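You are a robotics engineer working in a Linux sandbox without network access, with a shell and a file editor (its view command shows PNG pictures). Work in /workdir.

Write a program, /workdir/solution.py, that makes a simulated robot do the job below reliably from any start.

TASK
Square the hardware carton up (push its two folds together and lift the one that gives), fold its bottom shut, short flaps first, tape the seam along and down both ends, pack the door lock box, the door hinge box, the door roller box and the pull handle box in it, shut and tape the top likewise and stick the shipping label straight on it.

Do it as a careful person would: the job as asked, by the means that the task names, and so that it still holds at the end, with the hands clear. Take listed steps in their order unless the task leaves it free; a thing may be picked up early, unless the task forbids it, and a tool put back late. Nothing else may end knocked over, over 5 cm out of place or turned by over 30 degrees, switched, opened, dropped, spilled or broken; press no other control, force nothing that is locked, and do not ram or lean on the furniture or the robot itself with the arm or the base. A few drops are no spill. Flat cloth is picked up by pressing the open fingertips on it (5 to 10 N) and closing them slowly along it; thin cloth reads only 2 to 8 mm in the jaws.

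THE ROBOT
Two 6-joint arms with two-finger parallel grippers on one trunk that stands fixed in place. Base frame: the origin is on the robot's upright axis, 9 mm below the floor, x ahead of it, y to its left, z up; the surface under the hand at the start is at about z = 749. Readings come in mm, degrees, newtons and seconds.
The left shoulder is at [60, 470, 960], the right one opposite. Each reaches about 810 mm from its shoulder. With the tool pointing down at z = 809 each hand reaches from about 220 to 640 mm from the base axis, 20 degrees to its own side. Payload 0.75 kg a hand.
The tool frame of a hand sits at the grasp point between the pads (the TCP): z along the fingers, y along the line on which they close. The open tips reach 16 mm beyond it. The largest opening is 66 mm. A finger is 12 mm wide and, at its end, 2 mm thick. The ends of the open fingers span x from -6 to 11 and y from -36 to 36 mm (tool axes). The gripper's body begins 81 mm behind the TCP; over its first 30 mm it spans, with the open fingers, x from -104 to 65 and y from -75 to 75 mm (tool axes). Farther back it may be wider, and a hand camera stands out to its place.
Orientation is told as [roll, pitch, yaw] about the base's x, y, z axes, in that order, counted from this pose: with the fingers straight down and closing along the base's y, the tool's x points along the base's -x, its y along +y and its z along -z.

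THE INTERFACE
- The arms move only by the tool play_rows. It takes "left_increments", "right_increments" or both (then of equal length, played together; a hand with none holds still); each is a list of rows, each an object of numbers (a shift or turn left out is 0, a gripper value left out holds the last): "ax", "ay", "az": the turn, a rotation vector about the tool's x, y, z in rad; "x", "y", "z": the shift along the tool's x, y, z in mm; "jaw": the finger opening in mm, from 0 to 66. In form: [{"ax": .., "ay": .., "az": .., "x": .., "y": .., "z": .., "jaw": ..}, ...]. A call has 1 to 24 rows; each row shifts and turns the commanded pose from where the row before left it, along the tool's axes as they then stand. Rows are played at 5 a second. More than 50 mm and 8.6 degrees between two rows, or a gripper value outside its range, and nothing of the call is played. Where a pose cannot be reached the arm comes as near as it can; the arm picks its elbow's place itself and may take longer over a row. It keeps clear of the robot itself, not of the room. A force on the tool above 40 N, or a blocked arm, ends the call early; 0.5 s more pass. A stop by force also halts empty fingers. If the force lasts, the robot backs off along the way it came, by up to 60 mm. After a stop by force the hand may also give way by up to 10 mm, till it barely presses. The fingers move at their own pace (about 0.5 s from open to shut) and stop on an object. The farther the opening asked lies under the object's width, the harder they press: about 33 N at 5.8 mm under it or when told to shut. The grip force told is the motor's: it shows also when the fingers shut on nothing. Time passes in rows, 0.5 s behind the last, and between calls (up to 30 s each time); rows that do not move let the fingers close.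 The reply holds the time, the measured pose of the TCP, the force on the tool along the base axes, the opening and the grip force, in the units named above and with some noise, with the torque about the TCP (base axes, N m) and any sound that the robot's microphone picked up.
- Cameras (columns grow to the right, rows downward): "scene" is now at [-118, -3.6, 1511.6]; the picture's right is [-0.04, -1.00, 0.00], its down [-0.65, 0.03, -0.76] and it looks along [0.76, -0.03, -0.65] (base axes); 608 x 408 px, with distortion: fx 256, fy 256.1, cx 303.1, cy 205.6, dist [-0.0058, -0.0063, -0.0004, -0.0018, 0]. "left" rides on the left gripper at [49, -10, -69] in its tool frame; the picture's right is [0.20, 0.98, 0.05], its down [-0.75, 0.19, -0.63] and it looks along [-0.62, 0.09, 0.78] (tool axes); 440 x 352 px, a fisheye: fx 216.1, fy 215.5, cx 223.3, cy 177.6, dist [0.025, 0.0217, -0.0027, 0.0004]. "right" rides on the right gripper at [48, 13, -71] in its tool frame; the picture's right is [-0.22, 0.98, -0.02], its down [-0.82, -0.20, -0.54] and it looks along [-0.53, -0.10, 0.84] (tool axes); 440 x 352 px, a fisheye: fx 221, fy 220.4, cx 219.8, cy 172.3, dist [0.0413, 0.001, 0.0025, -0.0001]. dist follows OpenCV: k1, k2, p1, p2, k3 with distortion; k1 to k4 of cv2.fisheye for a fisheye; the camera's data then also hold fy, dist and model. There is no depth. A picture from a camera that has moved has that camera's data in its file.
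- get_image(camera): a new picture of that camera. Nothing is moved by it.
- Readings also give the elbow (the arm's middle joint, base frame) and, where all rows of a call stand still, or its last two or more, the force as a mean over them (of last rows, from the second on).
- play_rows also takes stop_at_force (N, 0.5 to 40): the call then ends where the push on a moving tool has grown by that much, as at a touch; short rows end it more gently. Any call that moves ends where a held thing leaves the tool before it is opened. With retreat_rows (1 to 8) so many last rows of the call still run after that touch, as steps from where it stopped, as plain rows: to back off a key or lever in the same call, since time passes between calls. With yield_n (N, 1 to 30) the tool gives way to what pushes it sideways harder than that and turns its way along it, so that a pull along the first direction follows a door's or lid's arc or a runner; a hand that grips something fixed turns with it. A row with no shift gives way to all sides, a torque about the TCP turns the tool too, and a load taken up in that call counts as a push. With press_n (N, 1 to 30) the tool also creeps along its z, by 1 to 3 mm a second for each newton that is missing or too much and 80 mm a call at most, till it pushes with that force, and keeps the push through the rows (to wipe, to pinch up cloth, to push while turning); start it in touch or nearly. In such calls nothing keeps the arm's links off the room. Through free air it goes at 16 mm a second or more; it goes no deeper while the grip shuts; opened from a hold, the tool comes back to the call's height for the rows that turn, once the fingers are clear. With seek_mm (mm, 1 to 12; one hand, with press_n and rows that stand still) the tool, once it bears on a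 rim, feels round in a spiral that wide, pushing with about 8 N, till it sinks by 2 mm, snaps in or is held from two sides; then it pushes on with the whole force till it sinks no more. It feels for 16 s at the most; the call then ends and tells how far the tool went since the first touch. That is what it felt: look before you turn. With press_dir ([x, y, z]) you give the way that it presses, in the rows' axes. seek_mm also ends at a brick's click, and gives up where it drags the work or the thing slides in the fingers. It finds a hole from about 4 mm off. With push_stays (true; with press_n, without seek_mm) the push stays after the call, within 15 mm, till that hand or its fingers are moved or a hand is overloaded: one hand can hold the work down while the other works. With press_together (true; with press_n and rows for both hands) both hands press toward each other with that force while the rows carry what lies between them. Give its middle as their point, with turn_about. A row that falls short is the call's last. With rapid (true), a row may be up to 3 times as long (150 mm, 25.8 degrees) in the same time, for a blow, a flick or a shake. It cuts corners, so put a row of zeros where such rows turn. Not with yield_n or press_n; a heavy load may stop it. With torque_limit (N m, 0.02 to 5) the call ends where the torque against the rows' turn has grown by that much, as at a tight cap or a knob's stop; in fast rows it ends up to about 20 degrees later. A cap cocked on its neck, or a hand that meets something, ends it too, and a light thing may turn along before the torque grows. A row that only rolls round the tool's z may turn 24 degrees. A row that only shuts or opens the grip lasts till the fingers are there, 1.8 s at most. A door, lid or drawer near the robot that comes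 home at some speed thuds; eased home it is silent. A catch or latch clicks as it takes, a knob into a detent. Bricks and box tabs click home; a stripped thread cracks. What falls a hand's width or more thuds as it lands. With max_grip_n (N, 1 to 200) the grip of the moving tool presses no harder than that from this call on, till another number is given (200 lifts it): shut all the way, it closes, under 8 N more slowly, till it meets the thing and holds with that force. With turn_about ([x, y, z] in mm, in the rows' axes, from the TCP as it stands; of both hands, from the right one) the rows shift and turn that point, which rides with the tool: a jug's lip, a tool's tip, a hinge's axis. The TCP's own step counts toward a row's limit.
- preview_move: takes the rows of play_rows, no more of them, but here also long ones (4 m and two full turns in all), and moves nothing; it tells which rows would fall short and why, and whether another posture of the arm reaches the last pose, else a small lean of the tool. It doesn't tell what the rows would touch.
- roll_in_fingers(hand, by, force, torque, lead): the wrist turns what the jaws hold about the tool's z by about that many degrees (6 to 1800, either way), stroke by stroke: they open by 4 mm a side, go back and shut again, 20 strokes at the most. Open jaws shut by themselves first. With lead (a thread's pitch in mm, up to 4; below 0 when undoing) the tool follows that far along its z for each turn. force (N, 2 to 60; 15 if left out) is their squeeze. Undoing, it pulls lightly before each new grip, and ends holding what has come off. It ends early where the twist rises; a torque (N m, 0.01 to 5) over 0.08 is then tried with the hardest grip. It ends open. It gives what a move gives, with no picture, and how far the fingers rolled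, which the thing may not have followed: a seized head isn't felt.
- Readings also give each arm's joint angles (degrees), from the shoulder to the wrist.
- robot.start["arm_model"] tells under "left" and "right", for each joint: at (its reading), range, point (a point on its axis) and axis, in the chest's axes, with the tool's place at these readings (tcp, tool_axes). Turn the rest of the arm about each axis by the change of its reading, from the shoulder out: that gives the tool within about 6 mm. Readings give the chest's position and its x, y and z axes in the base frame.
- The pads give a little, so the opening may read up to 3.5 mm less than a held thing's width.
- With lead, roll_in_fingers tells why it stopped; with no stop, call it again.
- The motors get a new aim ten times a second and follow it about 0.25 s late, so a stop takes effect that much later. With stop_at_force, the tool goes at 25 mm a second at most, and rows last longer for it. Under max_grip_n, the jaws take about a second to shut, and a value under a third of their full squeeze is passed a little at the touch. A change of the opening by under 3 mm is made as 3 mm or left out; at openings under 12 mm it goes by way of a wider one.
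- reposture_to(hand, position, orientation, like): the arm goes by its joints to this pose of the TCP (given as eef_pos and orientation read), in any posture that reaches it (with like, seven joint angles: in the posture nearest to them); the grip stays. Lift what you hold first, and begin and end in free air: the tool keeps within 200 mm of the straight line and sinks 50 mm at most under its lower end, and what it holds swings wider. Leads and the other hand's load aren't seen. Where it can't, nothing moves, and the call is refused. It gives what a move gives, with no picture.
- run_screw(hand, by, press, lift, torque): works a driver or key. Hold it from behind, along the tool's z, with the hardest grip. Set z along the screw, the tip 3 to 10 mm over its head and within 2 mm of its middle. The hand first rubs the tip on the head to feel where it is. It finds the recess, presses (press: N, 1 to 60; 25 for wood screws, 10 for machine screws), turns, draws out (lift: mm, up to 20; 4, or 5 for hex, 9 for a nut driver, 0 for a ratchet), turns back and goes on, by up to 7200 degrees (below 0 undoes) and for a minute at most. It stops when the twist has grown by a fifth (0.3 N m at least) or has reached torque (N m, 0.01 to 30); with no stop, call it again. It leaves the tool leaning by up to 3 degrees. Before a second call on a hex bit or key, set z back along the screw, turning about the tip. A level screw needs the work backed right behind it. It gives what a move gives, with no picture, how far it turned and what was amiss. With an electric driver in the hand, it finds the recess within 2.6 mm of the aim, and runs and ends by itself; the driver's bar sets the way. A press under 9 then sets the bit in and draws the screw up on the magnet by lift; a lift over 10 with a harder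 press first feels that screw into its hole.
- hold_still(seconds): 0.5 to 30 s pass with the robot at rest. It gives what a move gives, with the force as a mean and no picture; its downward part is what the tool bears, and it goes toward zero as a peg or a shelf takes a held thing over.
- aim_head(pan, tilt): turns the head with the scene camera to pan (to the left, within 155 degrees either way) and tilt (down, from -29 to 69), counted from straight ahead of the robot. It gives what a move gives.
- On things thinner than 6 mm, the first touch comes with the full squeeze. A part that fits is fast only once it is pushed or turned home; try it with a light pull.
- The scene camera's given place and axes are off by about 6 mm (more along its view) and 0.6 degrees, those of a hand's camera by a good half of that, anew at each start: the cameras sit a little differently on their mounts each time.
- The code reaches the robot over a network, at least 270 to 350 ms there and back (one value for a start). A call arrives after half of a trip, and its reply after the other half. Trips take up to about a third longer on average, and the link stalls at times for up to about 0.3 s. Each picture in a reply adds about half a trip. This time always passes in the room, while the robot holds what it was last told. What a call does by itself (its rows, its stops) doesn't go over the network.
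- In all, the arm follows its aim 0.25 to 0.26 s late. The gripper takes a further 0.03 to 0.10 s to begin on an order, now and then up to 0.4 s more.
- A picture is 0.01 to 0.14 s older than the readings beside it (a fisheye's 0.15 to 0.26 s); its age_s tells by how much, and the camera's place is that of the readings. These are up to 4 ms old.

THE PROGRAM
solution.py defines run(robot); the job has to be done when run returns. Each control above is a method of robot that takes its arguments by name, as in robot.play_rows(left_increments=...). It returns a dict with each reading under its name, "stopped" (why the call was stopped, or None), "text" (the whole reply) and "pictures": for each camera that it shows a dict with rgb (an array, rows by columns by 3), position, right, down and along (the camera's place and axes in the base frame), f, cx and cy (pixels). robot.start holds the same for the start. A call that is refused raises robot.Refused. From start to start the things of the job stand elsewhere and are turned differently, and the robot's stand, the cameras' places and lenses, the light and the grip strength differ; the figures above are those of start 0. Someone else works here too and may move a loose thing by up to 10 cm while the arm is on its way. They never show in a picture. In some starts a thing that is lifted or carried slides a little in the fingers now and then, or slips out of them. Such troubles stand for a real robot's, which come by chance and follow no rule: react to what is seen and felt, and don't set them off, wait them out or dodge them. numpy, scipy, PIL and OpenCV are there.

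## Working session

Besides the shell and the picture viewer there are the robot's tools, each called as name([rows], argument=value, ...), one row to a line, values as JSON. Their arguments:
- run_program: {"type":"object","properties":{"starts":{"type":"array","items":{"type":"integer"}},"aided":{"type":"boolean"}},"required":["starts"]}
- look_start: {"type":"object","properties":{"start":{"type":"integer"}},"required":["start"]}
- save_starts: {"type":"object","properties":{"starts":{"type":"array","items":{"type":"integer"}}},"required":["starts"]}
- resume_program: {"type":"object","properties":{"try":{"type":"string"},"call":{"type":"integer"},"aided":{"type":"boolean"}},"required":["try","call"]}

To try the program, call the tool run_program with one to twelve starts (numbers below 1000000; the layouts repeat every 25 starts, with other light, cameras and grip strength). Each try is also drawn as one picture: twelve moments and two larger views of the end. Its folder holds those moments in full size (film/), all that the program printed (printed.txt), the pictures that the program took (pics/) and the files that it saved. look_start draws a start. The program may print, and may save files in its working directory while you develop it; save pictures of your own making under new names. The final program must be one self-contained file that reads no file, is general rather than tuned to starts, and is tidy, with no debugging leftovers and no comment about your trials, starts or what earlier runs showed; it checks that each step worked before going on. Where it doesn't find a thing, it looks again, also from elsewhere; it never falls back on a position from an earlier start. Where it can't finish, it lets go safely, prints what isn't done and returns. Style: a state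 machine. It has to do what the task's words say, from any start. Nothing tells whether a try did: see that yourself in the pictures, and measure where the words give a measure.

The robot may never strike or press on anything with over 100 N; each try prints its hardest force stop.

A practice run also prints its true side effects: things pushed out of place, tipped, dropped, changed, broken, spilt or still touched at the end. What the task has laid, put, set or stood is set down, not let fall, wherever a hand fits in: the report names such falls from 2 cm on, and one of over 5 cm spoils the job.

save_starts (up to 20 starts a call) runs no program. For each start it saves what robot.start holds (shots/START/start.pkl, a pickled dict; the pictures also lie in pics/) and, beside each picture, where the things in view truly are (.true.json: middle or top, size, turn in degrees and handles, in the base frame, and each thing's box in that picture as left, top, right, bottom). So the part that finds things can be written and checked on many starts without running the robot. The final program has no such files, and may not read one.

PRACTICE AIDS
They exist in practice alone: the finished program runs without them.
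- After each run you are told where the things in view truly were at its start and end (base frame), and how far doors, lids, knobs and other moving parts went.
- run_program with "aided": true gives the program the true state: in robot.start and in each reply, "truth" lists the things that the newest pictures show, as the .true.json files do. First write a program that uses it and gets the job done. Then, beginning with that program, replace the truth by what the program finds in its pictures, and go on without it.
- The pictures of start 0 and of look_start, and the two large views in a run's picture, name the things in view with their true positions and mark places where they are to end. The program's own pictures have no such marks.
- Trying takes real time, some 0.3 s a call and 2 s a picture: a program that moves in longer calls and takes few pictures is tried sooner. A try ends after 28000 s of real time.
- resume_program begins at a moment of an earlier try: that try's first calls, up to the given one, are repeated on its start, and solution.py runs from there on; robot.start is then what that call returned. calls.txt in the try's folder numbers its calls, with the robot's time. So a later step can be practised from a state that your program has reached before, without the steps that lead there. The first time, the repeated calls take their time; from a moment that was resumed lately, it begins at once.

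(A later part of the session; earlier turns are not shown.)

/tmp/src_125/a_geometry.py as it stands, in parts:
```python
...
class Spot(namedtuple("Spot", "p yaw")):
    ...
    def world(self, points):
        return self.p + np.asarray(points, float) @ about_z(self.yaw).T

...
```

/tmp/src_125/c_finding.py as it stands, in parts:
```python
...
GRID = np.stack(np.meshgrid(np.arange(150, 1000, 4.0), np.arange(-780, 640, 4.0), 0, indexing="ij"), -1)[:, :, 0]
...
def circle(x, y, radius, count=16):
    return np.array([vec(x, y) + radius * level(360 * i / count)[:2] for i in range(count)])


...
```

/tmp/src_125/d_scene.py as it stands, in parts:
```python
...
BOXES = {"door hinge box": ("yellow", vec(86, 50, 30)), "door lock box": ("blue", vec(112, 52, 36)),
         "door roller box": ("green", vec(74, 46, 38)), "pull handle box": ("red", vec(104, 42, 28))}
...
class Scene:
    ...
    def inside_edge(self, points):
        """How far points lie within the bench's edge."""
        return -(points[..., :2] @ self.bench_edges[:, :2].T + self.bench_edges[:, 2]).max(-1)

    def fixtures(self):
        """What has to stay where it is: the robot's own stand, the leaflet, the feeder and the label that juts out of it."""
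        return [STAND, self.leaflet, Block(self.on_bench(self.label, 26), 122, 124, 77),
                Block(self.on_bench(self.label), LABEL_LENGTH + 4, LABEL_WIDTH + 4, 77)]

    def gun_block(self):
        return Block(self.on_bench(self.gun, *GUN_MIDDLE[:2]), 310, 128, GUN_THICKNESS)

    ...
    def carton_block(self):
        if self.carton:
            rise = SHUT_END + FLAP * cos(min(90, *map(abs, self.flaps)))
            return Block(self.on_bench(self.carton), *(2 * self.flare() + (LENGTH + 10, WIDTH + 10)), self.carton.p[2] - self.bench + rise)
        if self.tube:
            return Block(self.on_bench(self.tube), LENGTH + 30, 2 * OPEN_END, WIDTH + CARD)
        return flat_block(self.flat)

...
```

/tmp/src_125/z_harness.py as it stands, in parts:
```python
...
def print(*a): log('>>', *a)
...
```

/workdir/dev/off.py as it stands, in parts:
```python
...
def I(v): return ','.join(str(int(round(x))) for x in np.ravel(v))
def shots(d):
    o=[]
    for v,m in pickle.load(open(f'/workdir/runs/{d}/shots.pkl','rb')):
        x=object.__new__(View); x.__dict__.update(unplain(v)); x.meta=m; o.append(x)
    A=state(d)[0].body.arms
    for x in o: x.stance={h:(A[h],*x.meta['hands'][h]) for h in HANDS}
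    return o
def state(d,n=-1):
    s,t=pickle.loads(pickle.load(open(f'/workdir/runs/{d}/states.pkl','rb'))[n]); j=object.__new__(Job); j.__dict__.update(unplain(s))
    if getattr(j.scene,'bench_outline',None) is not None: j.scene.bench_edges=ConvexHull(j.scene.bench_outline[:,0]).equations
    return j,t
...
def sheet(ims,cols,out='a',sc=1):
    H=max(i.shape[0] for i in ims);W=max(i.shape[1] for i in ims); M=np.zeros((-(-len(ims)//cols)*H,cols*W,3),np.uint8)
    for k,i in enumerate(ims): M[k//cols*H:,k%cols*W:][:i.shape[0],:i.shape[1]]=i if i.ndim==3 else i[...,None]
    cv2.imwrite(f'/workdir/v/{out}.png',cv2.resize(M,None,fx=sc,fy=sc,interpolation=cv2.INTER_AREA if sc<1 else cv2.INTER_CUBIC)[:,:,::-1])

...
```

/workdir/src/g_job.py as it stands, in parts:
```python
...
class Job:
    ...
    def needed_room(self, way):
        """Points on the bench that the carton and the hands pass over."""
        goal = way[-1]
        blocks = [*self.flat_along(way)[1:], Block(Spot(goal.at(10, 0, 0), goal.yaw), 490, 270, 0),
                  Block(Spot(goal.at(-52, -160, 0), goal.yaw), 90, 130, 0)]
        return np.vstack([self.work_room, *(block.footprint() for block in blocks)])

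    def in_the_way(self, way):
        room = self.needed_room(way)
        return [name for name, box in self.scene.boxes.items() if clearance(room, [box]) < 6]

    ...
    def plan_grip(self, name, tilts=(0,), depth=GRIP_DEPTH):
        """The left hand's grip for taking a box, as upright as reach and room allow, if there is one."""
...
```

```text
truly, parts that move: hardware carton back bottom flap turns from 90 (shut) to 0 (open) degrees: 0 at the start, -1.5 to 90.3 on the way, 90 at the end; hardware carton back wall turns from 90 (shut) to 0 (open) degrees: 178 at the start, 45 to 178 on the way, 92.5 at the end; hardware carton front bottom flap turns from 90 (shut) to 0 (open) degrees: 0 at the start, -1 to 90.3 on the way, 90.2 at the end; hardware carton left bottom flap turns from 90 (shut) to 0 (open) degrees: 0 at the start, 0 to 101.7 on the way, 89.7 at the end; hardware carton back top flap turns from 90 (shut) to 0 (open) degrees: 0 at the start, -50.1 to 90.3 on the way, 90.2 at the end; hardware carton left wall turns from 90 (shut) to 0 (open) degrees: 2 at the start, 2 to 135 on the way, 87.5 at the end; hardware carton front top flap turns from 90 (shut) to 0 (open) degrees: 0 at the start, -51.6 to 90.3 on the way, 90.2 at the end; hardware carton left top flap turns from 90 (shut) to 0 (open) degrees: 0 at the start, 0 to 146.2 on the way, 89.9 at the end

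start 124: the program ran to its end; ended at 1084 s after 463 calls; force stops 0; side effects: none; picture: runs/126_start124/film.png
truly, at the start (base frame, mm): hardware carton middle [425.0, 74.0, 738.0], turned -78.0 degrees; door lock box middle [358.0, 249.0, 754.0], turned 57.0 degrees; hardware carton inside top [381.0, 64.0, 815.0], turned -78.0 degrees; door hinge box middle [482.0, 248.0, 751.0], turned -85.0 degrees; door roller box middle [610.0, 207.0, 755.0], turned -74.0 degrees; pull handle box middle [356.0, 412.0, 750.0], turned 2.0 degrees; shipping label middle [607.0, -246.0, 811.0], turned -56.0 degrees; hardware carton back bottom flap middle [370.0, -92.0, 747.0], turned to 0.0 degrees (shut 90.0, open 0.0); hardware carton front bottom flap middle [338.0, 55.0, 738.0], turned to 0.0 degrees (shut 90.0, open 0.0); hardware carton left bottom flap middle [335.0, 85.0, 744.0], turned to 0.0 degrees (shut 90.0, open 0.0); hardware carton back wall middle [456.0, -73.0, 747.0], turned to 178.0 degrees (shut 90.0, open 0.0); hardware carton left wall middle [418.0, 103.0, 744.0], turned to 2.0 degrees (shut 90.0, open 0.0); hardware carton left top flap middle [501.0, 121.0, 744.0], turned to 0.0 degrees (shut 90.0, open 0.0); hardware carton front top flap middle [511.0, 93.0, 738.0], turned to 0.0 degrees (shut 90.0, open 0.0); hardware carton back top flap middle [543.0, -54.0, 747.0], turned to 0.0 degrees (shut 90.0, open 0.0); label feeder middle [629.0, -231.0, 774.0], turned -56.0 degrees
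truly, at the end (base frame, mm): hardware carton middle [347.0, -49.0, 788.0], turned 143.0 degrees; shipping label middle [373.0, -10.0, 841.0], turned -126.0 degrees; red tape gun middle [460.0, -484.0, 765.0], turned 21.0 degrees; hardware carton right top flap middle [338.0, 56.0, 835.0], turned to 89.9 degrees (shut 90.0, open 0.0); hardware carton right wall middle [307.0, 79.0, 788.0], turned to 88.1 degrees (shut 90.0, open 0.0); label feeder middle [629.0, -231.0, 774.0], turned -56.0 degrees; hardware carton back wall middle [437.0, 76.0, 788.0], turned to 91.9 degrees (shut 90.0, open 0.0); hardware carton back top flap middle [414.0, 46.0, 839.0], turned to 90.2 degrees (shut 90.0, open 0.0)
truly, parts that move: hardware carton back bottom flap turns from 90 (shut) to 0 (open) degrees: 0 at the start, -0.5 to 90.3 on the way, 90 at the end; hardware carton front bottom flap turns from 90 (shut) to 0 (open) degrees: 0 at the start, 0 to 90.3 on the way, 90 at the end; hardware carton left bottom flap turns from 90 (shut) to 0 (open) degrees: 0 at the start, 0 to 104.8 on the way, 89.7 at the end; hardware carton back wall turns from 90 (shut) to 0 (open) degrees: 178 at the start, 45 to 178 on the way, 91.9 at the end; hardware carton left wall turns from 90 (shut) to 0 (open) degrees: 2 at the start, 2 to 135 on the way, 88.1 at the end; hardware carton left top flap turns from 90 (shut) to 0 (open) degrees: 0 at the start, 0 to 142.9 on the way, 89.9 at the end; hardware carton front top flap turns from 90 (shut) to 0 (open) degrees: 0 at the start, -52.5 to 90.3 on the way, 90.2 at the end; hardware carton back top flap turns from 90 (shut) to 0 (open) degrees: 0 at the start, -49.8 to 90.3 on the way, 90.2 at the end

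start 102: the program ran to its end; ended at 342 s after 200 calls; force stops 0; side effects: none; picture: runs/126_start102/film.png
truly, at the start (base frame, mm): hardware carton middle [334.0, -81.0, 742.0], turned -70.0 degrees; door lock box middle [576.0, 182.0, 759.0], turned 140.0 degrees; hardware carton inside top [292.0, -96.0, 819.0], turned -70.0 degrees; door hinge box middle [625.0, 70.0, 756.0], turned -6.0 degrees; door roller box middle [448.0, 276.0, 761.0], turned -110.0 degrees; pull handle box middle [367.0, 143.0, 755.0], turned 104.0 degrees; shipping label middle [567.0, -304.0, 815.0], turned -91.0 degrees; hardware carton back wall middle [385.0, -222.0, 751.0], turned to 178.0 degrees (shut 90.0, open 0.0); hardware carton back bottom flap middle [302.0, -252.0, 751.0], turned to 0.0 degrees (shut 90.0, open 0.0); hardware carton front bottom flap middle [250.0, -111.0, 742.0], turned to 0.0 degrees (shut 90.0, open 0.0); hardware carton left wall middle [324.0, -53.0, 748.0], turned to 2.0 degrees (shut 90.0, open 0.0); hardware carton left bottom flap middle [244.0, -82.0, 748.0], turned to 0.0 degrees (shut 90.0, open 0.0); hardware carton back top flap middle [469.0, -191.0, 751.0], turned to 0.0 degrees (shut 90.0, open 0.0); hardware carton front top flap middle [417.0, -51.0, 742.0], turned to 0.0 degrees (shut 90.0, open 0.0); hardware carton left top flap middle [403.0, -24.0, 748.0], turned to 0.0 degrees (shut 90.0, open 0.0); label feeder middle [593.0, -304.0, 778.0], turned -91.0 degrees
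truly, at the end (base frame, mm): hardware carton middle [334.0, -81.0, 742.0], turned -70.0 degrees; door lock box middle [397.0, 389.0, 759.0], turned -135.0 degrees; hardware carton inside top [292.0, -96.0, 819.0], turned -70.0 degrees; door hinge box middle [329.0, 252.0, 756.0], turned 0.0 degrees; door roller box middle [448.0, 276.0, 761.0], turned -110.0 degrees; pull handle box middle [539.0, 357.0, 755.0], turned 136.0 degrees; shipping label middle [567.0, -304.0, 815.0], turned -91.0 degrees; red tape gun middle [354.0, -510.0, 769.0], turned 5.0 degrees; hardware carton back bottom flap middle [302.0, -252.0, 751.0], turned to 0.0 degrees (shut 90.0, open 0.0); hardware carton back wall middle [385.0, -222.0, 751.0], turned to 178.0 degrees (shut 90.0, open 0.0); label feeder middle [593.0, -304.0, 778.0], turned -91.0 degrees; hardware carton back top flap middle [469.0, -191.0, 751.0], turned to 0.0 degrees (shut 90.0, open 0.0); hardware carton front bottom flap middle [250.0, -111.0, 742.0], turned to 0.0 degrees (shut 90.0, open 0.0); hardware carton left bottom flap middle [244.0, -82.0, 748.0], turned to 0.0 degrees (shut 90.0, open 0.0)
truly, parts that move: hardware carton back wall turns from 90 (shut) to 0 (open) degrees: 178 at the start, 178 to 178 on the way, 178 at the end; hardware carton back bottom flap turns from 90 (shut) to 0 (open) degrees: 0 at the start, 0 to 0 on the way, 0 at the end; hardware carton front bottom flap turns from 90 (shut) to 0 (open) degrees: 0 at the start, 0 to 0 on the way, 0 at the end; hardware carton left wall turns from 90 (shut) to 0 (open) degrees: 2 at the start, 2 to 2 on the way, 2 at the end; hardware carton left bottom flap turns from 90 (shut) to 0 (open) degrees: 0 at the start, 0 to 0 on the way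, 0 at the end; hardware carton back top flap turns from 90 (shut) to 0 (open) degrees: 0 at the start, 0 to 0 on the way, 0 at the end; hardware carton front top flap turns from 90 (shut) to 0 (open) degrees: 0 at the start, 0 to 0 on the way, 0 at the end; hardware carton left top flap turns from 90 (shut) to 0 (open) degrees: 0 at the start, 0 to 0 on the way, 0 at the end

start 121: the program ran to its end; ended at 1136 s after 482 calls; force stops 0; side effects: none; picture: runs/126_start121/film.png
truly, at the start (base frame, mm): hardware carton middle [322.0, 56.0, 737.0], turned -93.0 degrees; door lock box middle [631.0, 263.0, 754.0], turned 12.0 degrees; hardware carton inside top [277.0, 58.0, 814.0], turned -93.0 degrees; door hinge box middle [413.0, 372.0, 751.0], turned 152.0 degrees; door roller box middle [596.0, 14.0, 755.0], turned 44.0 degrees; pull handle box middle [278.0, 240.0, 750.0], turned -94.0 degrees; shipping label middle [525.0, -313.0, 810.0], turned -106.0 degrees; hardware carton back wall middle [314.0, -94.0, 746.0], turned to 178.0 degrees (shut 90.0, open 0.0); hardware carton back top flap middle [403.0, -98.0, 746.0], turned to 0.0 degrees (shut 90.0, open 0.0); hardware carton back bottom flap middle [225.0, -89.0, 746.0], turned to 0.0 degrees (shut 90.0, open 0.0); hardware carton front top flap middle [410.0, 52.0, 737.0], turned to 0.0 degrees (shut 90.0, open 0.0); hardware carton left wall middle [323.0, 86.0, 743.0], turned to 2.0 degrees (shut 90.0, open 0.0); hardware carton left top flap middle [408.0, 82.0, 743.0], turned to 0.0 degrees (shut 90.0, open 0.0); hardware carton front bottom flap middle [233.0, 60.0, 737.0], turned to 0.0 degrees (shut 90.0, open 0.0); hardware carton left bottom flap middle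 [238.0, 90.0, 743.0], turned to 0.0 degrees (shut 90.0, open 0.0); label feeder middle [550.0, -320.0, 773.0], turned -106.0 degrees
truly, at the end (base frame, mm): hardware carton middle [351.0, -85.0, 788.0], turned 153.0 degrees; shipping label middle [373.0, -43.0, 840.0], turned -117.0 degrees; red tape gun middle [378.0, -513.0, 764.0], turned -3.0 degrees; label feeder middle [550.0, -320.0, 773.0], turned -106.0 degrees; hardware carton front top flap middle [368.0, -51.0, 838.0], turned to 90.3 degrees (shut 90.0, open 0.0); hardware carton left top flap middle [445.0, -48.0, 834.0], turned to 90.0 degrees (shut 90.0, open 0.0); hardware carton back wall middle [418.0, 53.0, 788.0], turned to 91.4 degrees (shut 90.0, open 0.0)
truly, parts that move: hardware carton back wall turns from 90 (shut) to 0 (open) degrees: 178 at the start, 45 to 178 on the way, 91.4 at the end; hardware carton back top flap turns from 90 (shut) to 0 (open) degrees: 0 at the start, -50 to 90.3 on the way, 90.2 at the end; hardware carton back bottom flap turns from 90 (shut) to 0 (open) degrees: 0 at the start, -0.8 to 90.3 on the way, 90.2 at the end; hardware carton front top flap turns from 90 (shut) to 0 (open) degrees: 0 at the start, -52.3 to 90.3 on the way, 90.3 at the end; hardware carton left wall turns from 90 (shut) to 0 (open) degrees: 2 at the start, 2 to 135 on the way, 88.6 at the end; hardware carton left top flap turns from 90 (shut) to 0 (open) degrees: 0 at the start, 0 to 145.3 on the way, 90 at the end; hardware carton front bottom flap turns from 90 (shut) to 0 (open) degrees: 0 at the start, 0 to 90.3 on the way, 90 at the end; hardware carton left bottom flap turns from 90 (shut) to 0 (open) degrees: 0 at the start, 0 to 105.7 on the way, 89.7 at the end

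start 122: the program ran to its end; ended at 1149 s after 482 calls; force stops 1, the hardest at 44 N; side effects: none; picture: runs/126_start122/film.png
truly, at the start (base frame, mm): hardware carton middle [412.0, 68.0, 746.0], turned -112.0 degrees; door lock box middle [597.0, 30.0, 763.0], turned -99.0 degrees; hardware carton inside top [371.0, 85.0, 823.0], turned -112.0 degrees; door hinge box middle [463.0, 272.0, 760.0], turned -91.0 degrees; door roller box middle [360.0, 269.0, 765.0], turned -92.0 degrees; pull handle box middle [287.0, 254.0, 759.0], turned -95.0 degrees; shipping label middle [492.0, -265.0, 820.0], turned -90.0 degrees; hardware carton back bottom flap middle [273.0, -36.0, 755.0], turned to 0.0 degrees (shut 90.0, open 0.0); hardware carton back wall middle [355.0, -70.0, 755.0], turned to 178.0 degrees (shut 90.0, open 0.0); hardware carton back top flap middle [437.0, -104.0, 755.0], turned to 0.0 degrees (shut 90.0, open 0.0); hardware carton front bottom flap middle [330.0, 102.0, 746.0], turned to 0.0 degrees (shut 90.0, open 0.0); hardware carton left bottom flap middle [345.0, 129.0, 753.0], turned to 0.0 degrees (shut 90.0, open 0.0); hardware carton left wall middle [423.0, 96.0, 753.0], turned to 2.0 degrees (shut 90.0, open 0.0); hardware carton front top flap middle [494.0, 35.0, 746.0], turned to 0.0 degrees (shut 90.0, open 0.0); hardware carton left top flap middle [502.0, 64.0, 753.0], turned to 0.0 degrees (shut 90.0, open 0.0); label feeder middle [518.0, -265.0, 782.0], turned -90.0 degrees
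truly, at the end (base frame, mm): hardware carton middle [360.0, -83.0, 797.0], turned 149.0 degrees; hardware carton inside top [400.0, -18.0, 752.0], turned 149.0 degrees; shipping label middle [382.0, -41.0, 849.0], turned -120.0 degrees; red tape gun middle [442.0, -498.0, 773.0], turned -45.0 degrees; label feeder middle [518.0, -265.0, 782.0], turned -90.0 degrees; hardware carton front top flap middle [380.0, -51.0, 847.0], turned to 90.2 degrees (shut 90.0, open 0.0); hardware carton left top flap middle [457.0, -53.0, 844.0], turned to 89.9 degrees (shut 90.0, open 0.0); hardware carton left wall middle [490.0, -71.0, 797.0], turned to 88.7 degrees (shut 90.0, open 0.0); hardware carton right top flap middle [340.0, 19.0, 844.0], turned to 89.9 degrees (shut 90.0, open 0.0); hardware carton back wall middle [436.0, 50.0, 797.0], turned to 91.3 degrees (shut 90.0, open 0.0)
truly, parts that move: hardware carton back bottom flap turns from 90 (shut) to 0 (open) degrees: 0 at the start, -0.8 to 90.3 on the way, 90.2 at the end; hardware carton back wall turns from 90 (shut) to 0 (open) degrees: 178 at the start, 45.3 to 178 on the way, 91.3 at the end; hardware carton back top flap turns from 90 (shut) to 0 (open) degrees: 0 at the start, -49.1 to 90.3 on the way, 90.2 at the end; hardware carton front bottom flap turns from 90 (shut) to 0 (open) degrees: 0 at the start, 0 to 90.3 on the way, 90 at the end; hardware carton left bottom flap turns from 90 (shut) to 0 (open) degrees: 0 at the start, 0 to 104.9 on the way, 89.7 at the end; hardware carton left wall turns from 90 (shut) to 0 (open) degrees: 2 at the start, 2 to 134.7 on the way, 88.7 at the end; hardware carton front top flap turns from 90 (shut) to 0 (open) degrees: 0 at the start, -52.4 to 90.3 on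 the way, 90.2 at the end; hardware carton left top flap turns from 90 (shut) to 0 (open) degrees: 0 at the start, 0 to 141.5 on the way, 89.9 at the end

start 119: the program ran to its end; ended at 1035 s after 454 calls; force stops 0; side effects: none; picture: runs/126_start119/film.png
truly, at the start (base frame, mm): door lock box middle [630.0, 218.0, 762.0], turned -163.0 degrees; hardware carton inside top [455.0, 45.0, 823.0], turned -106.0 degrees; door hinge box middle [448.0, 242.0, 759.0], turned 114.0 degrees; door roller box middle [602.0, 334.0, 763.0], turned 137.0 degrees; pull handle box middle [491.0, 377.0, 758.0], turned -136.0 degrees; shipping label middle [565.0, -292.0, 819.0], turned -124.0 degrees; hardware carton back bottom flap middle [371.0, -87.0, 755.0], turned to 0.0 degrees (shut 90.0, open 0.0); hardware carton back wall middle [456.0, -112.0, 755.0], turned to 178.0 degrees (shut 90.0, open 0.0); hardware carton front bottom flap middle [412.0, 57.0, 746.0], turned to 0.0 degrees (shut 90.0, open 0.0); hardware carton left bottom flap middle [424.0, 85.0, 753.0], turned to 0.0 degrees (shut 90.0, open 0.0); hardware carton back top flap middle [542.0, -136.0, 755.0], turned to 0.0 degrees (shut 90.0, open 0.0); hardware carton left wall middle [506.0, 61.0, 753.0], turned to 2.0 degrees (shut 90.0, open 0.0); hardware carton front top flap middle [583.0, 8.0, 746.0], turned to 0.0 degrees (shut 90.0, open 0.0); hardware carton left top flap middle [587.0, 38.0, 753.0], turned to 0.0 degrees (shut 90.0, open 0.0); label feeder middle [586.0, -307.0, 782.0], turned -124.0 degrees
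truly, at the end (base frame, mm): hardware carton middle [359.0, -86.0, 797.0], turned 150.0 degrees; hardware carton inside top [397.0, -19.0, 752.0], turned 150.0 degrees; shipping label middle [383.0, -42.0, 849.0], turned -120.0 degrees; red tape gun middle [472.0, -500.0, 773.0], turned -51.0 degrees; label feeder middle [587.0, -306.0, 782.0], turned -124.0 degrees; hardware carton front top flap middle [377.0, -52.0, 847.0], turned to 90.3 degrees (shut 90.0, open 0.0); hardware carton left top flap middle [453.0, -53.0, 843.0], turned to 90.0 degrees (shut 90.0, open 0.0); hardware carton left wall middle [487.0, -71.0, 797.0], turned to 87.9 degrees (shut 90.0, open 0.0)
truly, parts that move: hardware carton back bottom flap turns from 90 (shut) to 0 (open) degrees: 0 at the start, -0.2 to 90.3 on the way, 90.2 at the end; hardware carton back wall turns from 90 (shut) to 0 (open) degrees: 178 at the start, 45 to 178 on the way, 92.1 at the end; hardware carton front bottom flap turns from 90 (shut) to 0 (open) degrees: 0 at the start, 0 to 90.3 on the way, 90.1 at the end; hardware carton left bottom flap turns from 90 (shut) to 0 (open) degrees: 0 at the start, 0 to 108.2 on the way, 89.7 at the end; hardware carton back top flap turns from 90 (shut) to 0 (open) degrees: 0 at the start, -47.9 to 90.3 on the way, 90.2 at the end; hardware carton left wall turns from 90 (shut) to 0 (open) degrees: 2 at the start, 2 to 135 on the way, 87.9 at the end; hardware carton front top flap turns from 90 (shut) to 0 (open) degrees: 0 at the start, -52.1 to 90.3 on the way, 90.3 at the end; hardware carton left top flap turns from 90 (shut) to 0 (open) degrees: 0 at the start, 0 to 143.7 on the way, 90 at the end
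```

```bash
cd /workdir && ./ov 126 | cut -c1-700
```

```text
-- 126_start101:       2  pack: stopped in row 6 (left hand): the held thing left the tool; the commanded pose is now the measured one|The label is 0.3 degrees off the seam's line.|The job is done.|== end t=1155 cpu=53 mb=291|
-- 126_start102: Not done: square up the carton; shut and tape the bottom; pack the boxes; shut and tape the top; stick on the label|== end t=342 cpu=34 mb=300|
-- 126_start104: The label is 1.4 degrees off the seam's line.|The job is done.|== end t=1071 cpu=48 mb=291|
-- 126_start105: The label is 0.6 degrees off the seam's line.|The job is done.|== end t=1048 cpu=54 mb=293|
-- 126_start106: Not done: square up the carton; shut and tape the bottom; pack the boxes; shut and tape the top; stick on the label|== end t=321 cpu=28 mb=289|
-- 126_start111: make_room: the door hinge box is not between the fingers|make_room: the door hinge box is not to be seen|      5  pack: the right hand cannot work at [750. -98. 829.]|Not done: pack the boxes; shut and tape the top; stick on the label|== end t=655 cpu=37 mb=292|
-- 126_start116: make_room: stopped in row 6 (left hand): the held thing left the tool; the commanded pose is now the measured one|The label is 0.5 degrees off the seam's line.|The job is done.|== end t=1189 cpu=69 mb=295|
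-- 126_start119: make_room: the door lock box is not between the fingers|pack: stopped in row 1 (left hand): the held thing left the tool; the commanded pose is now the measured one|The label is 0.8 degrees off the seam's line.|The job is done.|== end t=1034 cpu=49 mb=293|
-- 126_start121: pack: stopped in row 4 (left hand): the held thing left the tool; the commanded pose is now the measured one|The label is 0.2 degrees off the seam's line.|The job is done.|== end t=1136 cpu=56 mb=301|
-- 126_start122: pack: stopped in row 7 (left hand): the force on the tool passed its limit at 44 N (the readings are from after the stop); the commande|The label is 0.8 degrees off the seam's line.|The job is done.|== end t=1149 cpu=89 mb=298|
-- 126_start123: The label is 0.8 degrees off the seam's line.|The job is done.|== end t=1059 cpu=56 mb=273|
-- 126_start124: The label is 1.1 degrees off the seam's line.|The job is done.|== end t=1084 cpu=56 mb=297|
```

```bash
cd /workdir && for s in 102 106 111; do echo "--- $s"; grep -n "==" runs/126_start$s/log.txt | cut -c1-200 | head -40; done
```

```text
--- 102
2: == calibrate @0 t=0  C 360,-152,747 y-70 w2
18: == plan_work_place @49 t=61
19: == plan_squaring @49 t=61
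20: == make_room @49 t=61
27: == make_room @59 t=108
35: == make_room @70 t=132
40: == make_room @78 t=147
47: == make_room @88 t=166
54: == make_room @98 t=182
61: == make_room @108 t=197
68: == make_room @118 t=213
75: == make_room @128 t=229
82: == make_room @138 t=244
89: == make_room @148 t=260
96: == make_room @158 t=276
103: == make_room @168 t=291
110: == make_room @178 t=307
117: == make_room @188 t=322
124: == finish @198 t=338
128: == end t=342 cpu=34 mb=300
--- 106
2: == calibrate @0 t=0  C 409,-126,757 y-89 w2
18: == plan_work_place @49 t=60
19: == plan_squaring @49 t=60
20: == make_room @49 t=60
27: == make_room @59 t=97
34: == make_room @69 t=119
41: == make_room @79 t=136
48: == make_room @89 t=151
55: == make_room @99 t=166
62: == make_room @109 t=182
69: == make_room @119 t=197
76: == make_room @129 t=212
83: == make_room @139 t=226
90: == make_room @149 t=241
97: == make_room @159 t=256
104: == make_room @169 t=271
111: == make_room @179 t=286
118: == make_room @189 t=301
125: == finish @199 t=315
129: == end t=321 cpu=28 mb=289
--- 111
2: == calibrate @0 t=0  C 405,-11,752 y-58 w2
18: == plan_work_place @49 t=60
19: == plan_squaring @49 t=60
20: == make_room @49 t=60
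29: == make_room @60 t=102
38: == make_room @75 t=120
47: == make_room @89 t=146
48: == slide_flat @89 t=146
54: == slide_flat @100 t=166
57: == square @105 t=170
63: == stand_up @114 t=201
73: == true_up @129 t=240
76: == fold_short_flaps @134 t=244
84: == fold_short_flaps @150 t=285
93: == fold_long_flaps @165 t=321
106: == take_gun @183 t=370
113: == tape @191 t=389
126: == put_gun_back @205 t=434
132: == check_tape @212 t=450
136: == turn_over @219 t=460
147: == spread_flaps @237 t=505
156: == spread_flaps @253 t=550
160: == pack @259 t=563
164: == pack @267 t=573
170: == pack @274 t=593
181: == pack @285 t=609
188: == pack @292 t=620
195: == pack @299 t=630
202: == pack @306 t=640
209: == finish @313 t=651
213: == end t=655 cpu=37 mb=292
```

```bash
cd /workdir && sed -n 40,62p runs/126_start102/log.txt | cut -c1-170; echo; sed -n 27,49p runs/126_start106/log.txt | cut -c1-170; echo; sed -n 20,47p runs/126_start111/log.txt | cut -c1-220;  sed -n 160,182p runs/126_start111/log.txt | cut -c1-220
```

```text
 == make_room @78 t=147
 #79 |l 568,166,827 f-15,11,-1  (sl39)  {box 0,0 0°}
 #82 |l 579,159,758 e4,-1,3 g53.3
 #83 |l 572,163,823 f18,-11,-5 g53.3  [hinge 568,164,821 y-6 t0]
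 #84 |l 332,248,826 g53.3  [hinge 329,249,824 y0 t3]
 #85 |l 330,249,768 g53.3  [hinge 327,250,766 y0 t3]
 #86 |l 323,249,825  [hinge 326,252,756 y0 t0]  (sl41)  {box 3,0 0°}
 == make_room @88 t=166
 #89 |l 329,251,825  (sl43)  {box 3,2 -1°}
 #92 |l 327,253,754 g52.9
 #93 |l 330,253,824 g52.9  [hinge 328,253,826 y-1 t0]
 #94 |l 332,249,826 g52.9  [hinge 330,249,828 y0 t0]
 #95 |l 330,248,768 g52.9  [hinge 329,249,770 y0 t1]
 #96 |l 331,250,824  [hinge 328,251,756 y0 t0]  (sl45)  {box 3,1 0°}
 == make_room @98 t=182
 #99 |l 332,250,826  (sl47)  {box 2,2 -0°}
 #102 |l 330,253,754 g52.9
 #103 |l 332,252,824 g52.9  [hinge 330,252,827 y-1 t0]
 #104 |l 331,250,825 g52.9
 #105 |l 331,249,768 g52.9  [hinge 330,249,770 y0 t0]
 #106 |l 331,249,824  [hinge 328,251,756 y0 t0]  (sl49)  {box 3,1 -0°}
 == make_room @108 t=197
 #109 |l 335,249,827 e4,-3,1  (sl51)  {box 3,1 -1°}

 == make_room @59 t=97
 #60 |l 375,145,837  (sl31)  {box -1,0 -0°}
 #63 |l 375,147,765 g53.4
 #64 |l 375,147,831 e-1,-1,-4 g53.4  [lock 377,147,833 y-174 t0]
 #65 |l 576,357,837 f-15,5,-4 g53.4  [lock 577,354,839 y91 t0]
 #66 |l 576,357,778 g53.4  [lock 577,354,781 y90 t0]
 #67 |l 575,357,831 e0,2,-4  [lock 574,354,768 y90 t0]  (sl33)  {box -1,1 1°}
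 == make_room @69 t=119
 #70 |l 492,140,835 e-1,-3,3 f-13,10,1  (sl35)  {box 0,1 -0°}
 #73 |l 493,141,765 e0,-3,3 g51.3
 #74 |l 492,142,830 g51.3  [hinge 493,143,830 y78 t0]
 #75 |l 507,250,831 f14,-7,-6 g51.3  [hinge 506,251,830 y135 t0]
 #76 |l 506,250,779 e1,0,5 g51.3  [hinge 505,251,779 y135 t1]
 #77 |l 505,252,830  [hinge 503,253,765 y135 t0]  (sl37)  {box 0,0 1°}
 == make_room @79 t=136
 #80 |l 503,253,831 f13,-6,-2  (sl39)  {box 0,0 1°}
 #83 |l 504,253,764 g51.3
 #84 |l 504,253,832 g51.3  [hinge 503,253,832 y135 t0]
 #85 |l 508,251,837 e3,1,5 f-11,6,-2 g51.3  [hinge 507,251,837 y135 t1]
 #86 |l 508,251,779 e3,1,4 g51.3  [hinge 507,251,779 y134 t0]
 #87 |l 506,251,832  [hinge 506,251,765 y134 t0]  (sl41)  {box -2,1 0°}
 == make_room @89 t=151
 #90 |l 504,252,831 f11,-6,-4  (sl43)  {box -2,1 0°}

 == make_room @49 t=60
 #50 |l 265,172,829  (sl27)  {box 1,0 -0°}
 #53 |l 261,172,756 e-2,2,-2
 #54 |l 264,166,832 e1,-4,3
 >> Setback in make_room: the door hinge box is not between the fingers
 #55 |l 267,164,835 e2,-2,4
 #56 |l 266,164,866 e2,-2,4
 #57 |l 266,165,944 e1,-1,3
 #58 |l 234,212,991 e1,-2,2
 == make_room @60 t=102
 #61 |l 197,264,961  (sl29)
 #64 |l 226,201,1026  (sl31)
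 #67 |l 226,326,980  (sl33)
 >> Setback in make_room: the door hinge box is not to be seen
 #70 |l 228,326,980
 #71 |l 223,342,1017
 #72 |l 220,354,1092
 #73 |l 176,380,1117
 == make_room @75 t=120
 #76 |l 197,267,959  (sl35)  {box 1,87 4°}
 #79 |l 560,154,831 e-1,3,3 f-17,10,0  (sl37)  {box 1,2 0°}
 #82 |l 562,153,760 e2,1,3 g39.3
 #83 |l 559,154,824 e0,2,-4 g39.3
 #84 |l 411,362,836 g39.3
 #85 |l 366,390,829 g39.3
 #86 |l 364,391,771 g39.3
 #87 |l 366,391,830  (sl39)  {box -196,244 72°}
 == make_room @89 t=146
 == pack @259 t=563
 #260 |l 262,259,829  (sl104)
 #263 |l 340,228,960
 #264 |r 366,49,963 e-3,2,3 f-8,-13,-4  (slr106)  {box 426,-314 68°}
 == pack @267 t=573
 #268 |l 339,440,982
 #269 |r 685,-151,896 e2,-4,3
 #270 |r 691,-148,829 e2,-4,4  (sr109)  {box 502,-261 22°}
 #273 |r 331,-441,1036
 #274 |r 338,-442,984
 == pack @274 t=593
 #275 |l 339,440,982
 >> Setback in pack: the right hand cannot work at [750. -98. 829.]
 #276 |l 339,441,981
 #277 |l 339,441,1022
 #278 |l 340,441,1101
 #279 |l 278,447,1124
 #281 |r 338,-443,980
 #282 |r 337,-443,1013
 #283 |r 339,-443,1093
 #284 |r 278,-450,1116
 == pack @285 t=609
 #286 |l 339,440,982
```

```bash
cd /workdir && cat dev/off.py | cut -c1-220; ls dev; cat sv | cut -c1-200; cat dev/dl.py | cut -c1-200
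```

```text
"""offline helpers"""
import glob,pickle,os,sys,time
for f in sorted(glob.glob('/workdir/src/[a-y]_*.py')): exec(compile(open(f).read(),f,'exec'))
np.set_printoptions(precision=1,suppress=True,linewidth=200)
_h=open('/workdir/src/z_harness.py').read(); exec(_h[_h.index('def unplain'):_h.index('class Enough')])
def I(v): return ','.join(str(int(round(x))) for x in np.ravel(v))
def shots(d):
    o=[]
    for v,m in pickle.load(open(f'/workdir/runs/{d}/shots.pkl','rb')):
        x=object.__new__(View); x.__dict__.update(unplain(v)); x.meta=m; o.append(x)
    A=state(d)[0].body.arms
    for x in o: x.stance={h:(A[h],*x.meta['hands'][h]) for h in HANDS}
    return o
def state(d,n=-1):
    s,t=pickle.loads(pickle.load(open(f'/workdir/runs/{d}/states.pkl','rb'))[n]); j=object.__new__(Job); j.__dict__.update(unplain(s))
    if getattr(j.scene,'bench_outline',None) is not None: j.scene.bench_edges=ConvexHull(j.scene.bench_outline[:,0]).equations
    return j,t
def runs(*pats): return [os.path.basename(d) for p in pats for d in sorted(glob.glob(f'/workdir/runs/{p}*'))]
def sheet(ims,cols,out='a',sc=1):
    H=max(i.shape[0] for i in ims);W=max(i.shape[1] for i in ims); M=np.zeros((-(-len(ims)//cols)*H,cols*W,3),np.uint8)
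    for k,i in enumerate(ims): M[k//cols*H:,k%cols*W:][:i.shape[0],:i.shape[1]]=i if i.ndim==3 else i[...,None]
    cv2.imwrite(f'/workdir/v/{out}.png',cv2.resize(M,None,fx=sc,fy=sc,interpolation=cv2.INTER_AREA if sc<1 else cv2.INTER_CUBIC)[:,:,::-1])

def use_truth():
    g=globals(); g['DEV']={}; exec(_h[_h.index('def true_carton'):_h.index('def clog')],g); exec(open('/workdir/dev/truth.py').read(),g)
def fake(j,verbose=True):
    """dry run: no physics; the scene is as expected"""
    b=j.body; b.readings={'time_s':0}; b.sounds=Counter(); j.scene.__dict__={**Scene().__dict__,**j.scene.__dict__}
    Body.call=lambda s,c,**k:{'stopped':None}; Body.joints=lambda s,h:s.arms[h].q; Body.look=lambda s,*c:[]
    class Any(float):
        __lt__=__gt__=lambda s,o:(o in(17,28))
        __sub__=lambda s,o:0
    Body.gap=lambda s,h:Any(1)
    for k in ('flat','tube','carton','gun','label'): setattr(Scene,'find_'+k,lambda s,*a,k=k,**kw:getattr(s,k))
    Scene.find_box=lambda s,n,*a,**k:s.boxes[n]; Scene.find_hold=lambda s,v,t,h:h
    j.worst={}; j.flips=[]
    def play(s,tracks,**o):
        out=''
        for h,t in tracks.items():
            a=s.arms[h]; Q=np.array([a.q]+[x[0] for x in t]); m=np.minimum(Q-JOINT_LOW,JOINT_HIGH-Q).min(0); d=abs(np.diff(Q,axis=0)).max()
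            for x in t: a.row_to(*x)
            if Q[:,4].min()<0<Q[:,4].max(): j.flips.append(j.state[:9]+h[0].upper())
            c=min(clearance(hand_points(a.pose(q),a.jaw),j.scene.fixtures()) for q in Q)
            out+=f' |{h[0]} n{len(t)} m{m.min():.0f}(q{m.argmin()}) d{d:.0f} c{c:.0f}'
            w=j.worst.setdefault(j.state,[99,0,999]); w[:]=min(w[0],round(m.min())),max(w[1],round(d)),min(w[2],round(c))
        if verbose: print(j.state,out)
    Body.play=play
    return j

def dense_hand(a,jaw=None):
    jaw=(a.jaw or 0) if jaw is None else jaw
    def box(x,y,z): return list(itertools.product(*[np.linspace(l,h,int((h-l)/10)+2) for l,h in (x,y,z)]))
    P=box((-20,20),(-75,75),(-103,-81))+box((-104,-20),(-22,22),(-140,-102))+box((20,65),(-22,22),(-103,-65))+box((-30,30),(-32,32),(-235,-103))
    for z in np.linspace(-81,16,14):
        w=np.interp(z,(-55,-20,16),(24,14,6)); t=np.interp(z,(-55,-20,16),(29,15,2))
        P+=[(x*w,s*(jaw/2+k*t),z) for x in(-1,0,1) for s in(-1,1) for k in(0,.5,1)]
    return a.p+np.array(P)@a.R.T

def ortho(v,spot,z,x0,x1,y0,y1,res=1.0):
    X,Y=np.meshgrid(np.arange(x0,x1,res),np.arange(y1,y0,-res)); P=spot.world(np.stack([X,Y,0*X+z],-1).reshape(-1,3))
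    uv=v.project(P).reshape(*X.shape,2).astype(np.float32); return cv2.remap(v.rgb,uv[...,0],uv[...,1],cv2.INTER_CUBIC)

def layouts():
    import json
    L={}
    for d in glob.glob('/workdir/shots/*'):
        for f in glob.glob(d+'/pics/*.true.json'):
            for t in json.load(open(f))['things']: L.setdefault(int(os.path.basename(d))%25,{}).setdefault(t['name'],t)
    return dict(sorted(L.items()))

def arm_gap(A,al,ar,extra=None):
    out=[]
    for h,a in ((LEFT,al),(RIGHT,ar)):
        q=A[h].postures(a)
        if not q: return -99
        *_,e,w=A[h].links(q[0]); out.append((dense_hand(a),np.linspace(e,w,20)))
    (hl,fl),(hr,fr)=out
    if extra is not None: hr=np.vstack([hr,extra])
    return min(cdist(hl,hr).min(),cdist(hl,fr).min()-35,cdist(fl,hr).min()-35,cdist(fl,fr).min()-70)
def fine_ease(arm,P):
    Q=[Aim(*blend(a,b,t)) for a,b in zip(P,P[1:]) for t in np.linspace(0,1,8)]; return arm.best_ease(Q)
def trace(arm,P,k=0):
    q=arm.postures(P[0])[k]; o=[]
    for a,b in zip(P[:1]+P,P):
        for t in np.linspace(0,1,12):
            n=Arm.nearest(arm.postures(blend(a,b,t)),q); q=q if n is None else n
        o+=[f"{norm(b.p-200*b.R[:,2]-arm.shoulder):.0f}:{I(q[3:])}"]
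    return ' '.join(o)

def survey_views(r):
    V=[v for v in shots(r) if v.meta['state']=='calibrate']; T=V[-1].meta['truth']
    c,R,_=[v.meta['carton'] for v in V if v.meta['carton']][-1]; b=T['door lock box']['foot_top_z'][0]
    return V,T,Spot(vec(*c[:2],b),heading_of(R[:,0]))

SHOW=[]
def show_fits(ev=True):
    g=globals(); _f=g['fit_outline']
    def f(shape,start,spread,S):
        r,m0=_f(shape,start,spread,S); SHOW.append([])
        for s in S:
            im=s.rgb.astype(np.uint8).copy(); e=np.dstack([(127+120*s.evidence).astype(np.uint8)]*3)
            for p,c in ((start,(0,120,255)),(r,(0,255,0))):
                m=cv2.morphologyEx(s.cover(shape(*p)),cv2.MORPH_GRADIENT,np.ones((2,2)))>0; im[m]=c; e[m]=c
            SHOW[-1]+=[im,e] if ev else [im]
        return r,m0
    g['fit_outline']=f
an1.py
cal0.py
camlib.py
col.py
col2.py
dl.py
dr.py
dry.py
e1.py
e2.py
e3.py
e4.py
e5.py
e6.py
fc.py
fitk.py
fitk2.py
fitk3.py
fitk4.py
fitk5.py
jump.py
kin.py
last.sh
lay.py
lib0.py
lib1.py
lib2.py
mk.sh
mont.py
off.py
orth.py
p1.py
p2.py
plan1.py
probe.py
q.py
see1.py
see2.py
see3.py
see4.py
see5.py
st1.py
st2.py
t1.py
t2.py
t3.py
truepose.py
truth.py
why.py
wp.py
x.py
#!/usr/bin/env python3
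"""sv RUN i,j,k [cols] [scale]  - sheet of shots"""
exec(open('/workdir/dev/off.py').read())
V=shots(runs(sys.argv[1])[0]); a=sys.argv
sheet([V[i].rgb if V[i].camera!=SCENE else V[i].rgb[28:380,84:524] for i in map(int,a[2].split(','))],int(a[3]) if len(a)>3 else 3,sc=float(a[4]) if len(a)>4 else 1)
"""dry run of whole layouts"""
exec(open('/workdir/dev/off.py').read())
L=layouts(); import builtins
def scene_of(k):
    for r in sorted(glob.glob('/workdir/runs/*'))[::-1]:
        r=os.path.basename(r)
        if int(r[:3])>=80 and int(r.split('start')[1])%25==k and os.path.exists(f'/workdir/runs/{r}/shots.pkl') and '== calib' in open(f'/workdir/runs/{r}/log.txt').read():
            f=f'/tmp/sc_{r}.pkl'
            if not os.path.exists(f): os.system(f'''python3 -c "exec(open('/workdir/dev/off.py').read()); s=Scene(); s.survey([v for v in shots('{r}') if v.meta['state']=='calibrate']); pickle.dump(s,
            return pickle.load(open(f,'rb'))
    T=L[k]; s=Scene(); s.bench=T['door lock box']['foot_top_z'][0]
    blk=lambda t:Block(Spot(vec(*t['centre'][:2],s.bench),t['yaw']),*t['size'])
    s.boxes={n:blk(T[n]) for n in BOXES if n in T}
    for i,n in enumerate(BOXES): s.boxes.setdefault(n,Block(Spot(vec(350+60*i,480,s.bench),90),*BOXES[n][1]))
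    s.leaflet=blk(T['leaflet']) if 'leaflet' in T else Block(Spot(vec(800,0,s.bench),-90),424,196,267)
    t=T.get('red tape gun',L[5]['red tape gun']); s.gun=Spot(Spot(vec(*t['centre'][:2],s.bench+29),t['yaw']).world(-GUN_MIDDLE),t['yaw'])
    t=T['shipping label']; s.label=Spot(vec(*t['centre']),t['yaw']+90)
    t=T.get('hardware carton',L[5]['hardware carton']); f=Spot(vec(*t['centre'][:2],s.bench),t['yaw']); s.flat=Spot(f.at(WIDTH/2,0,0),f.yaw)
    s.bench_edges=ConvexHull([[230,-600],[230,560],[900,560],[900,-600]]).equations; return s
_drag=Job.drag_box
for k in map(int,sys.argv[1].split(',')):
    j=Job.__new__(Job); B=state('095_start5',101)[0].body; _B=Body; Body_=Body; Body=lambda r:B; j.__init__(None); Body=Body_; j.scene=scene_of(k); fake(j,len(sys.argv)>2); j.state='plan_work_place'
    Scene.tape_cover=lambda s,v:[1]; Scene.shows_label=lambda s,v,c:c[:,2].max()>860; Scene.find_held_label=lambda s,v,p,g:g._replace(slant=g.slant+5); Scene.find_stuck_label=lambda s,v,n:n; Body.tip=
    j.drags=[]; Job.drag_box=lambda s,n:(a:=s.scene.boxes[n].spot.p,_drag(s,n),s.drags.append(I(a[:2])+'>'+I(s.scene.boxes[n].spot.p[:2])))
    Job.withdraw=lambda s,h:0; Job.check_box_grip=lambda s:0; msgs=[]; print=lambda *a:msgs.append(' '.join(map(str,a))) if len(sys.argv)<3 else builtins.print(*a); t0=time.time(); j.run(); print=buil
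    print(k,I(j.work_place.p[:2]),j.work_place.yaw,[I([*s.p[:2],s.yaw]) for s in j.flat_way],f"slide{j.visits[chr(115)+'lide_flat']-1} park{j.visits['make_room']-1} pack{j.visits['pack']-1}",j.label_g
```

```bash
cd /workdir && cat >> dev/off.py <<'E'

def plan_map(j,pts=(),extra=(),sc=0.6):
    """top view: x up, y left"""
    s=j.scene; im=np.full((int(850*sc),int(1150*sc),3),255,np.uint8)
    P=lambda p:(int((700-p[1])*sc),int((1000-p[0])*sc))
    G=GRID.reshape(-1,3); 
    for p in G[abs(s.inside_edge(G))<2.5]: cv2.circle(im,P(p),1,(0,160,160),-1)
    for p in pts: cv2.circle(im,P(p),1,(170,170,170),-1)
    def blk(b,c):
        C=b.spot.world([(x*b.length/2,y*b.width/2,0) for x,y in((-1,-1),(-1,1),(1,1),(1,-1))]); cv2.polylines(im,[np.array([P(p) for p in C])],True,c,2)
    for b in s.fixtures()+[s.gun_block(),s.carton_block()]: blk(b,(0,0,0))
    for n,b in s.boxes.items(): blk(b,dict(yellow=(220,180,0),blue=(0,0,255),green=(0,160,0),red=(255,0,0))[BOXES[n][0]])
    for b in extra: blk(b,(255,0,255))
    for x in range(200,1000,100): cv2.putText(im,str(x),P((x,700)),0,.35,(0,0,0))
    for y in range(-400,700,100): cv2.putText(im,str(y),P((980,y)),0,.35,(0,0,0))
    return im
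E
cat > /tmp/a.py <<'E'
exec(open('/workdir/dev/off.py').read())
ims=[]
for r,n in (('126_start102',98),('126_start106',89),('126_start111',60),('126_start122',49)):
    j,T=state(r,n); ims.append(plan_map(j,j.needed_room(j.flat_way))); print(r,j.in_the_way(j.flat_way),[k for k in BOXES if not j.plan_grip(k)],[I([*s.p[:2],s.yaw]) for s in j.flat_way])
sheet(ims,2)
E
python3 /tmp/a.py
```

```text
126_start102 ['door hinge box'] [] ['359,-122,-70', '480,0,-98', '480,-30,-98']
126_start106 ['door hinge box'] [] ['470,-60,-104']
126_start111 ['door hinge box', 'pull handle box'] [] ['490,15,-92']
126_start122 ['door hinge box', 'door lock box', 'door roller box', 'pull handle box'] ['door lock box'] ['384,32,-112', '470,60,-110', '470,30,-110']
```

View /workdir/v/a.png

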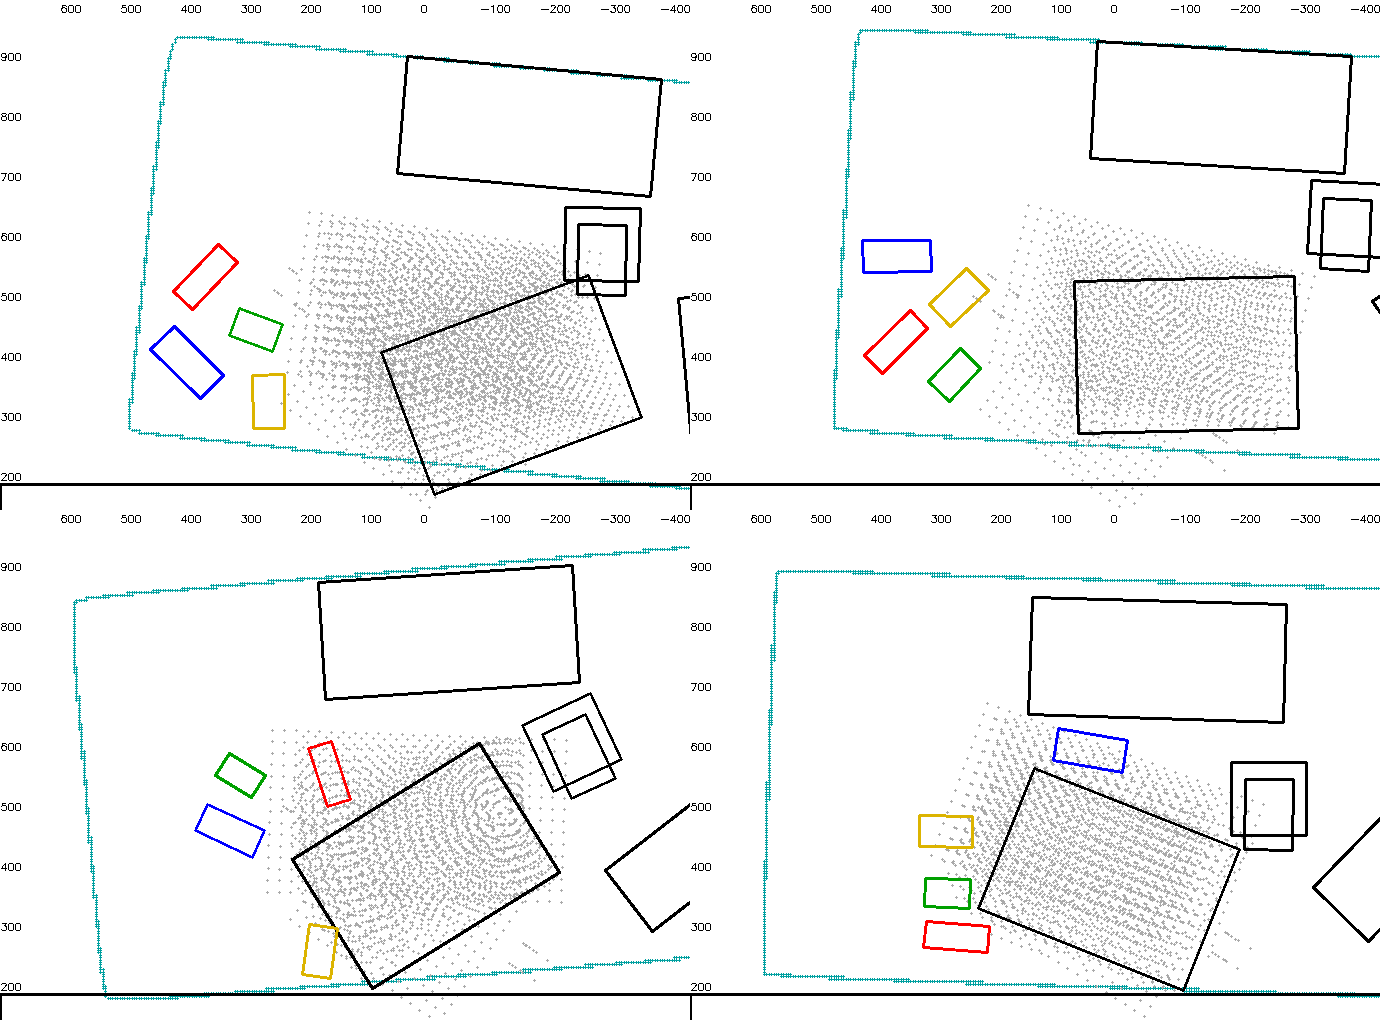

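```bash
cd /workdir && ./sv 126_start111 27,28,29,30,32,34,35,36,38 3 1; python3 - <<'E'
exec(open('/workdir/dev/off.py').read())
V=shots('126_start111'); last=None
for i,v in enumerate(V):
    t=v.meta['truth'].get('door hinge box')
    if t and (t['centre'],'door hinge box' in v.meta['seen'])!=last: last=(t['centre'],'door hinge box' in v.meta['seen']); 
    else: continue
    if i>25 and i<45 or i>100: print(i,v.camera,last,t['yaw'],t.get('tilt'))
E
```

```text
29 scene ([262.0, 170.0, 758.0], False) -8.0 0
```

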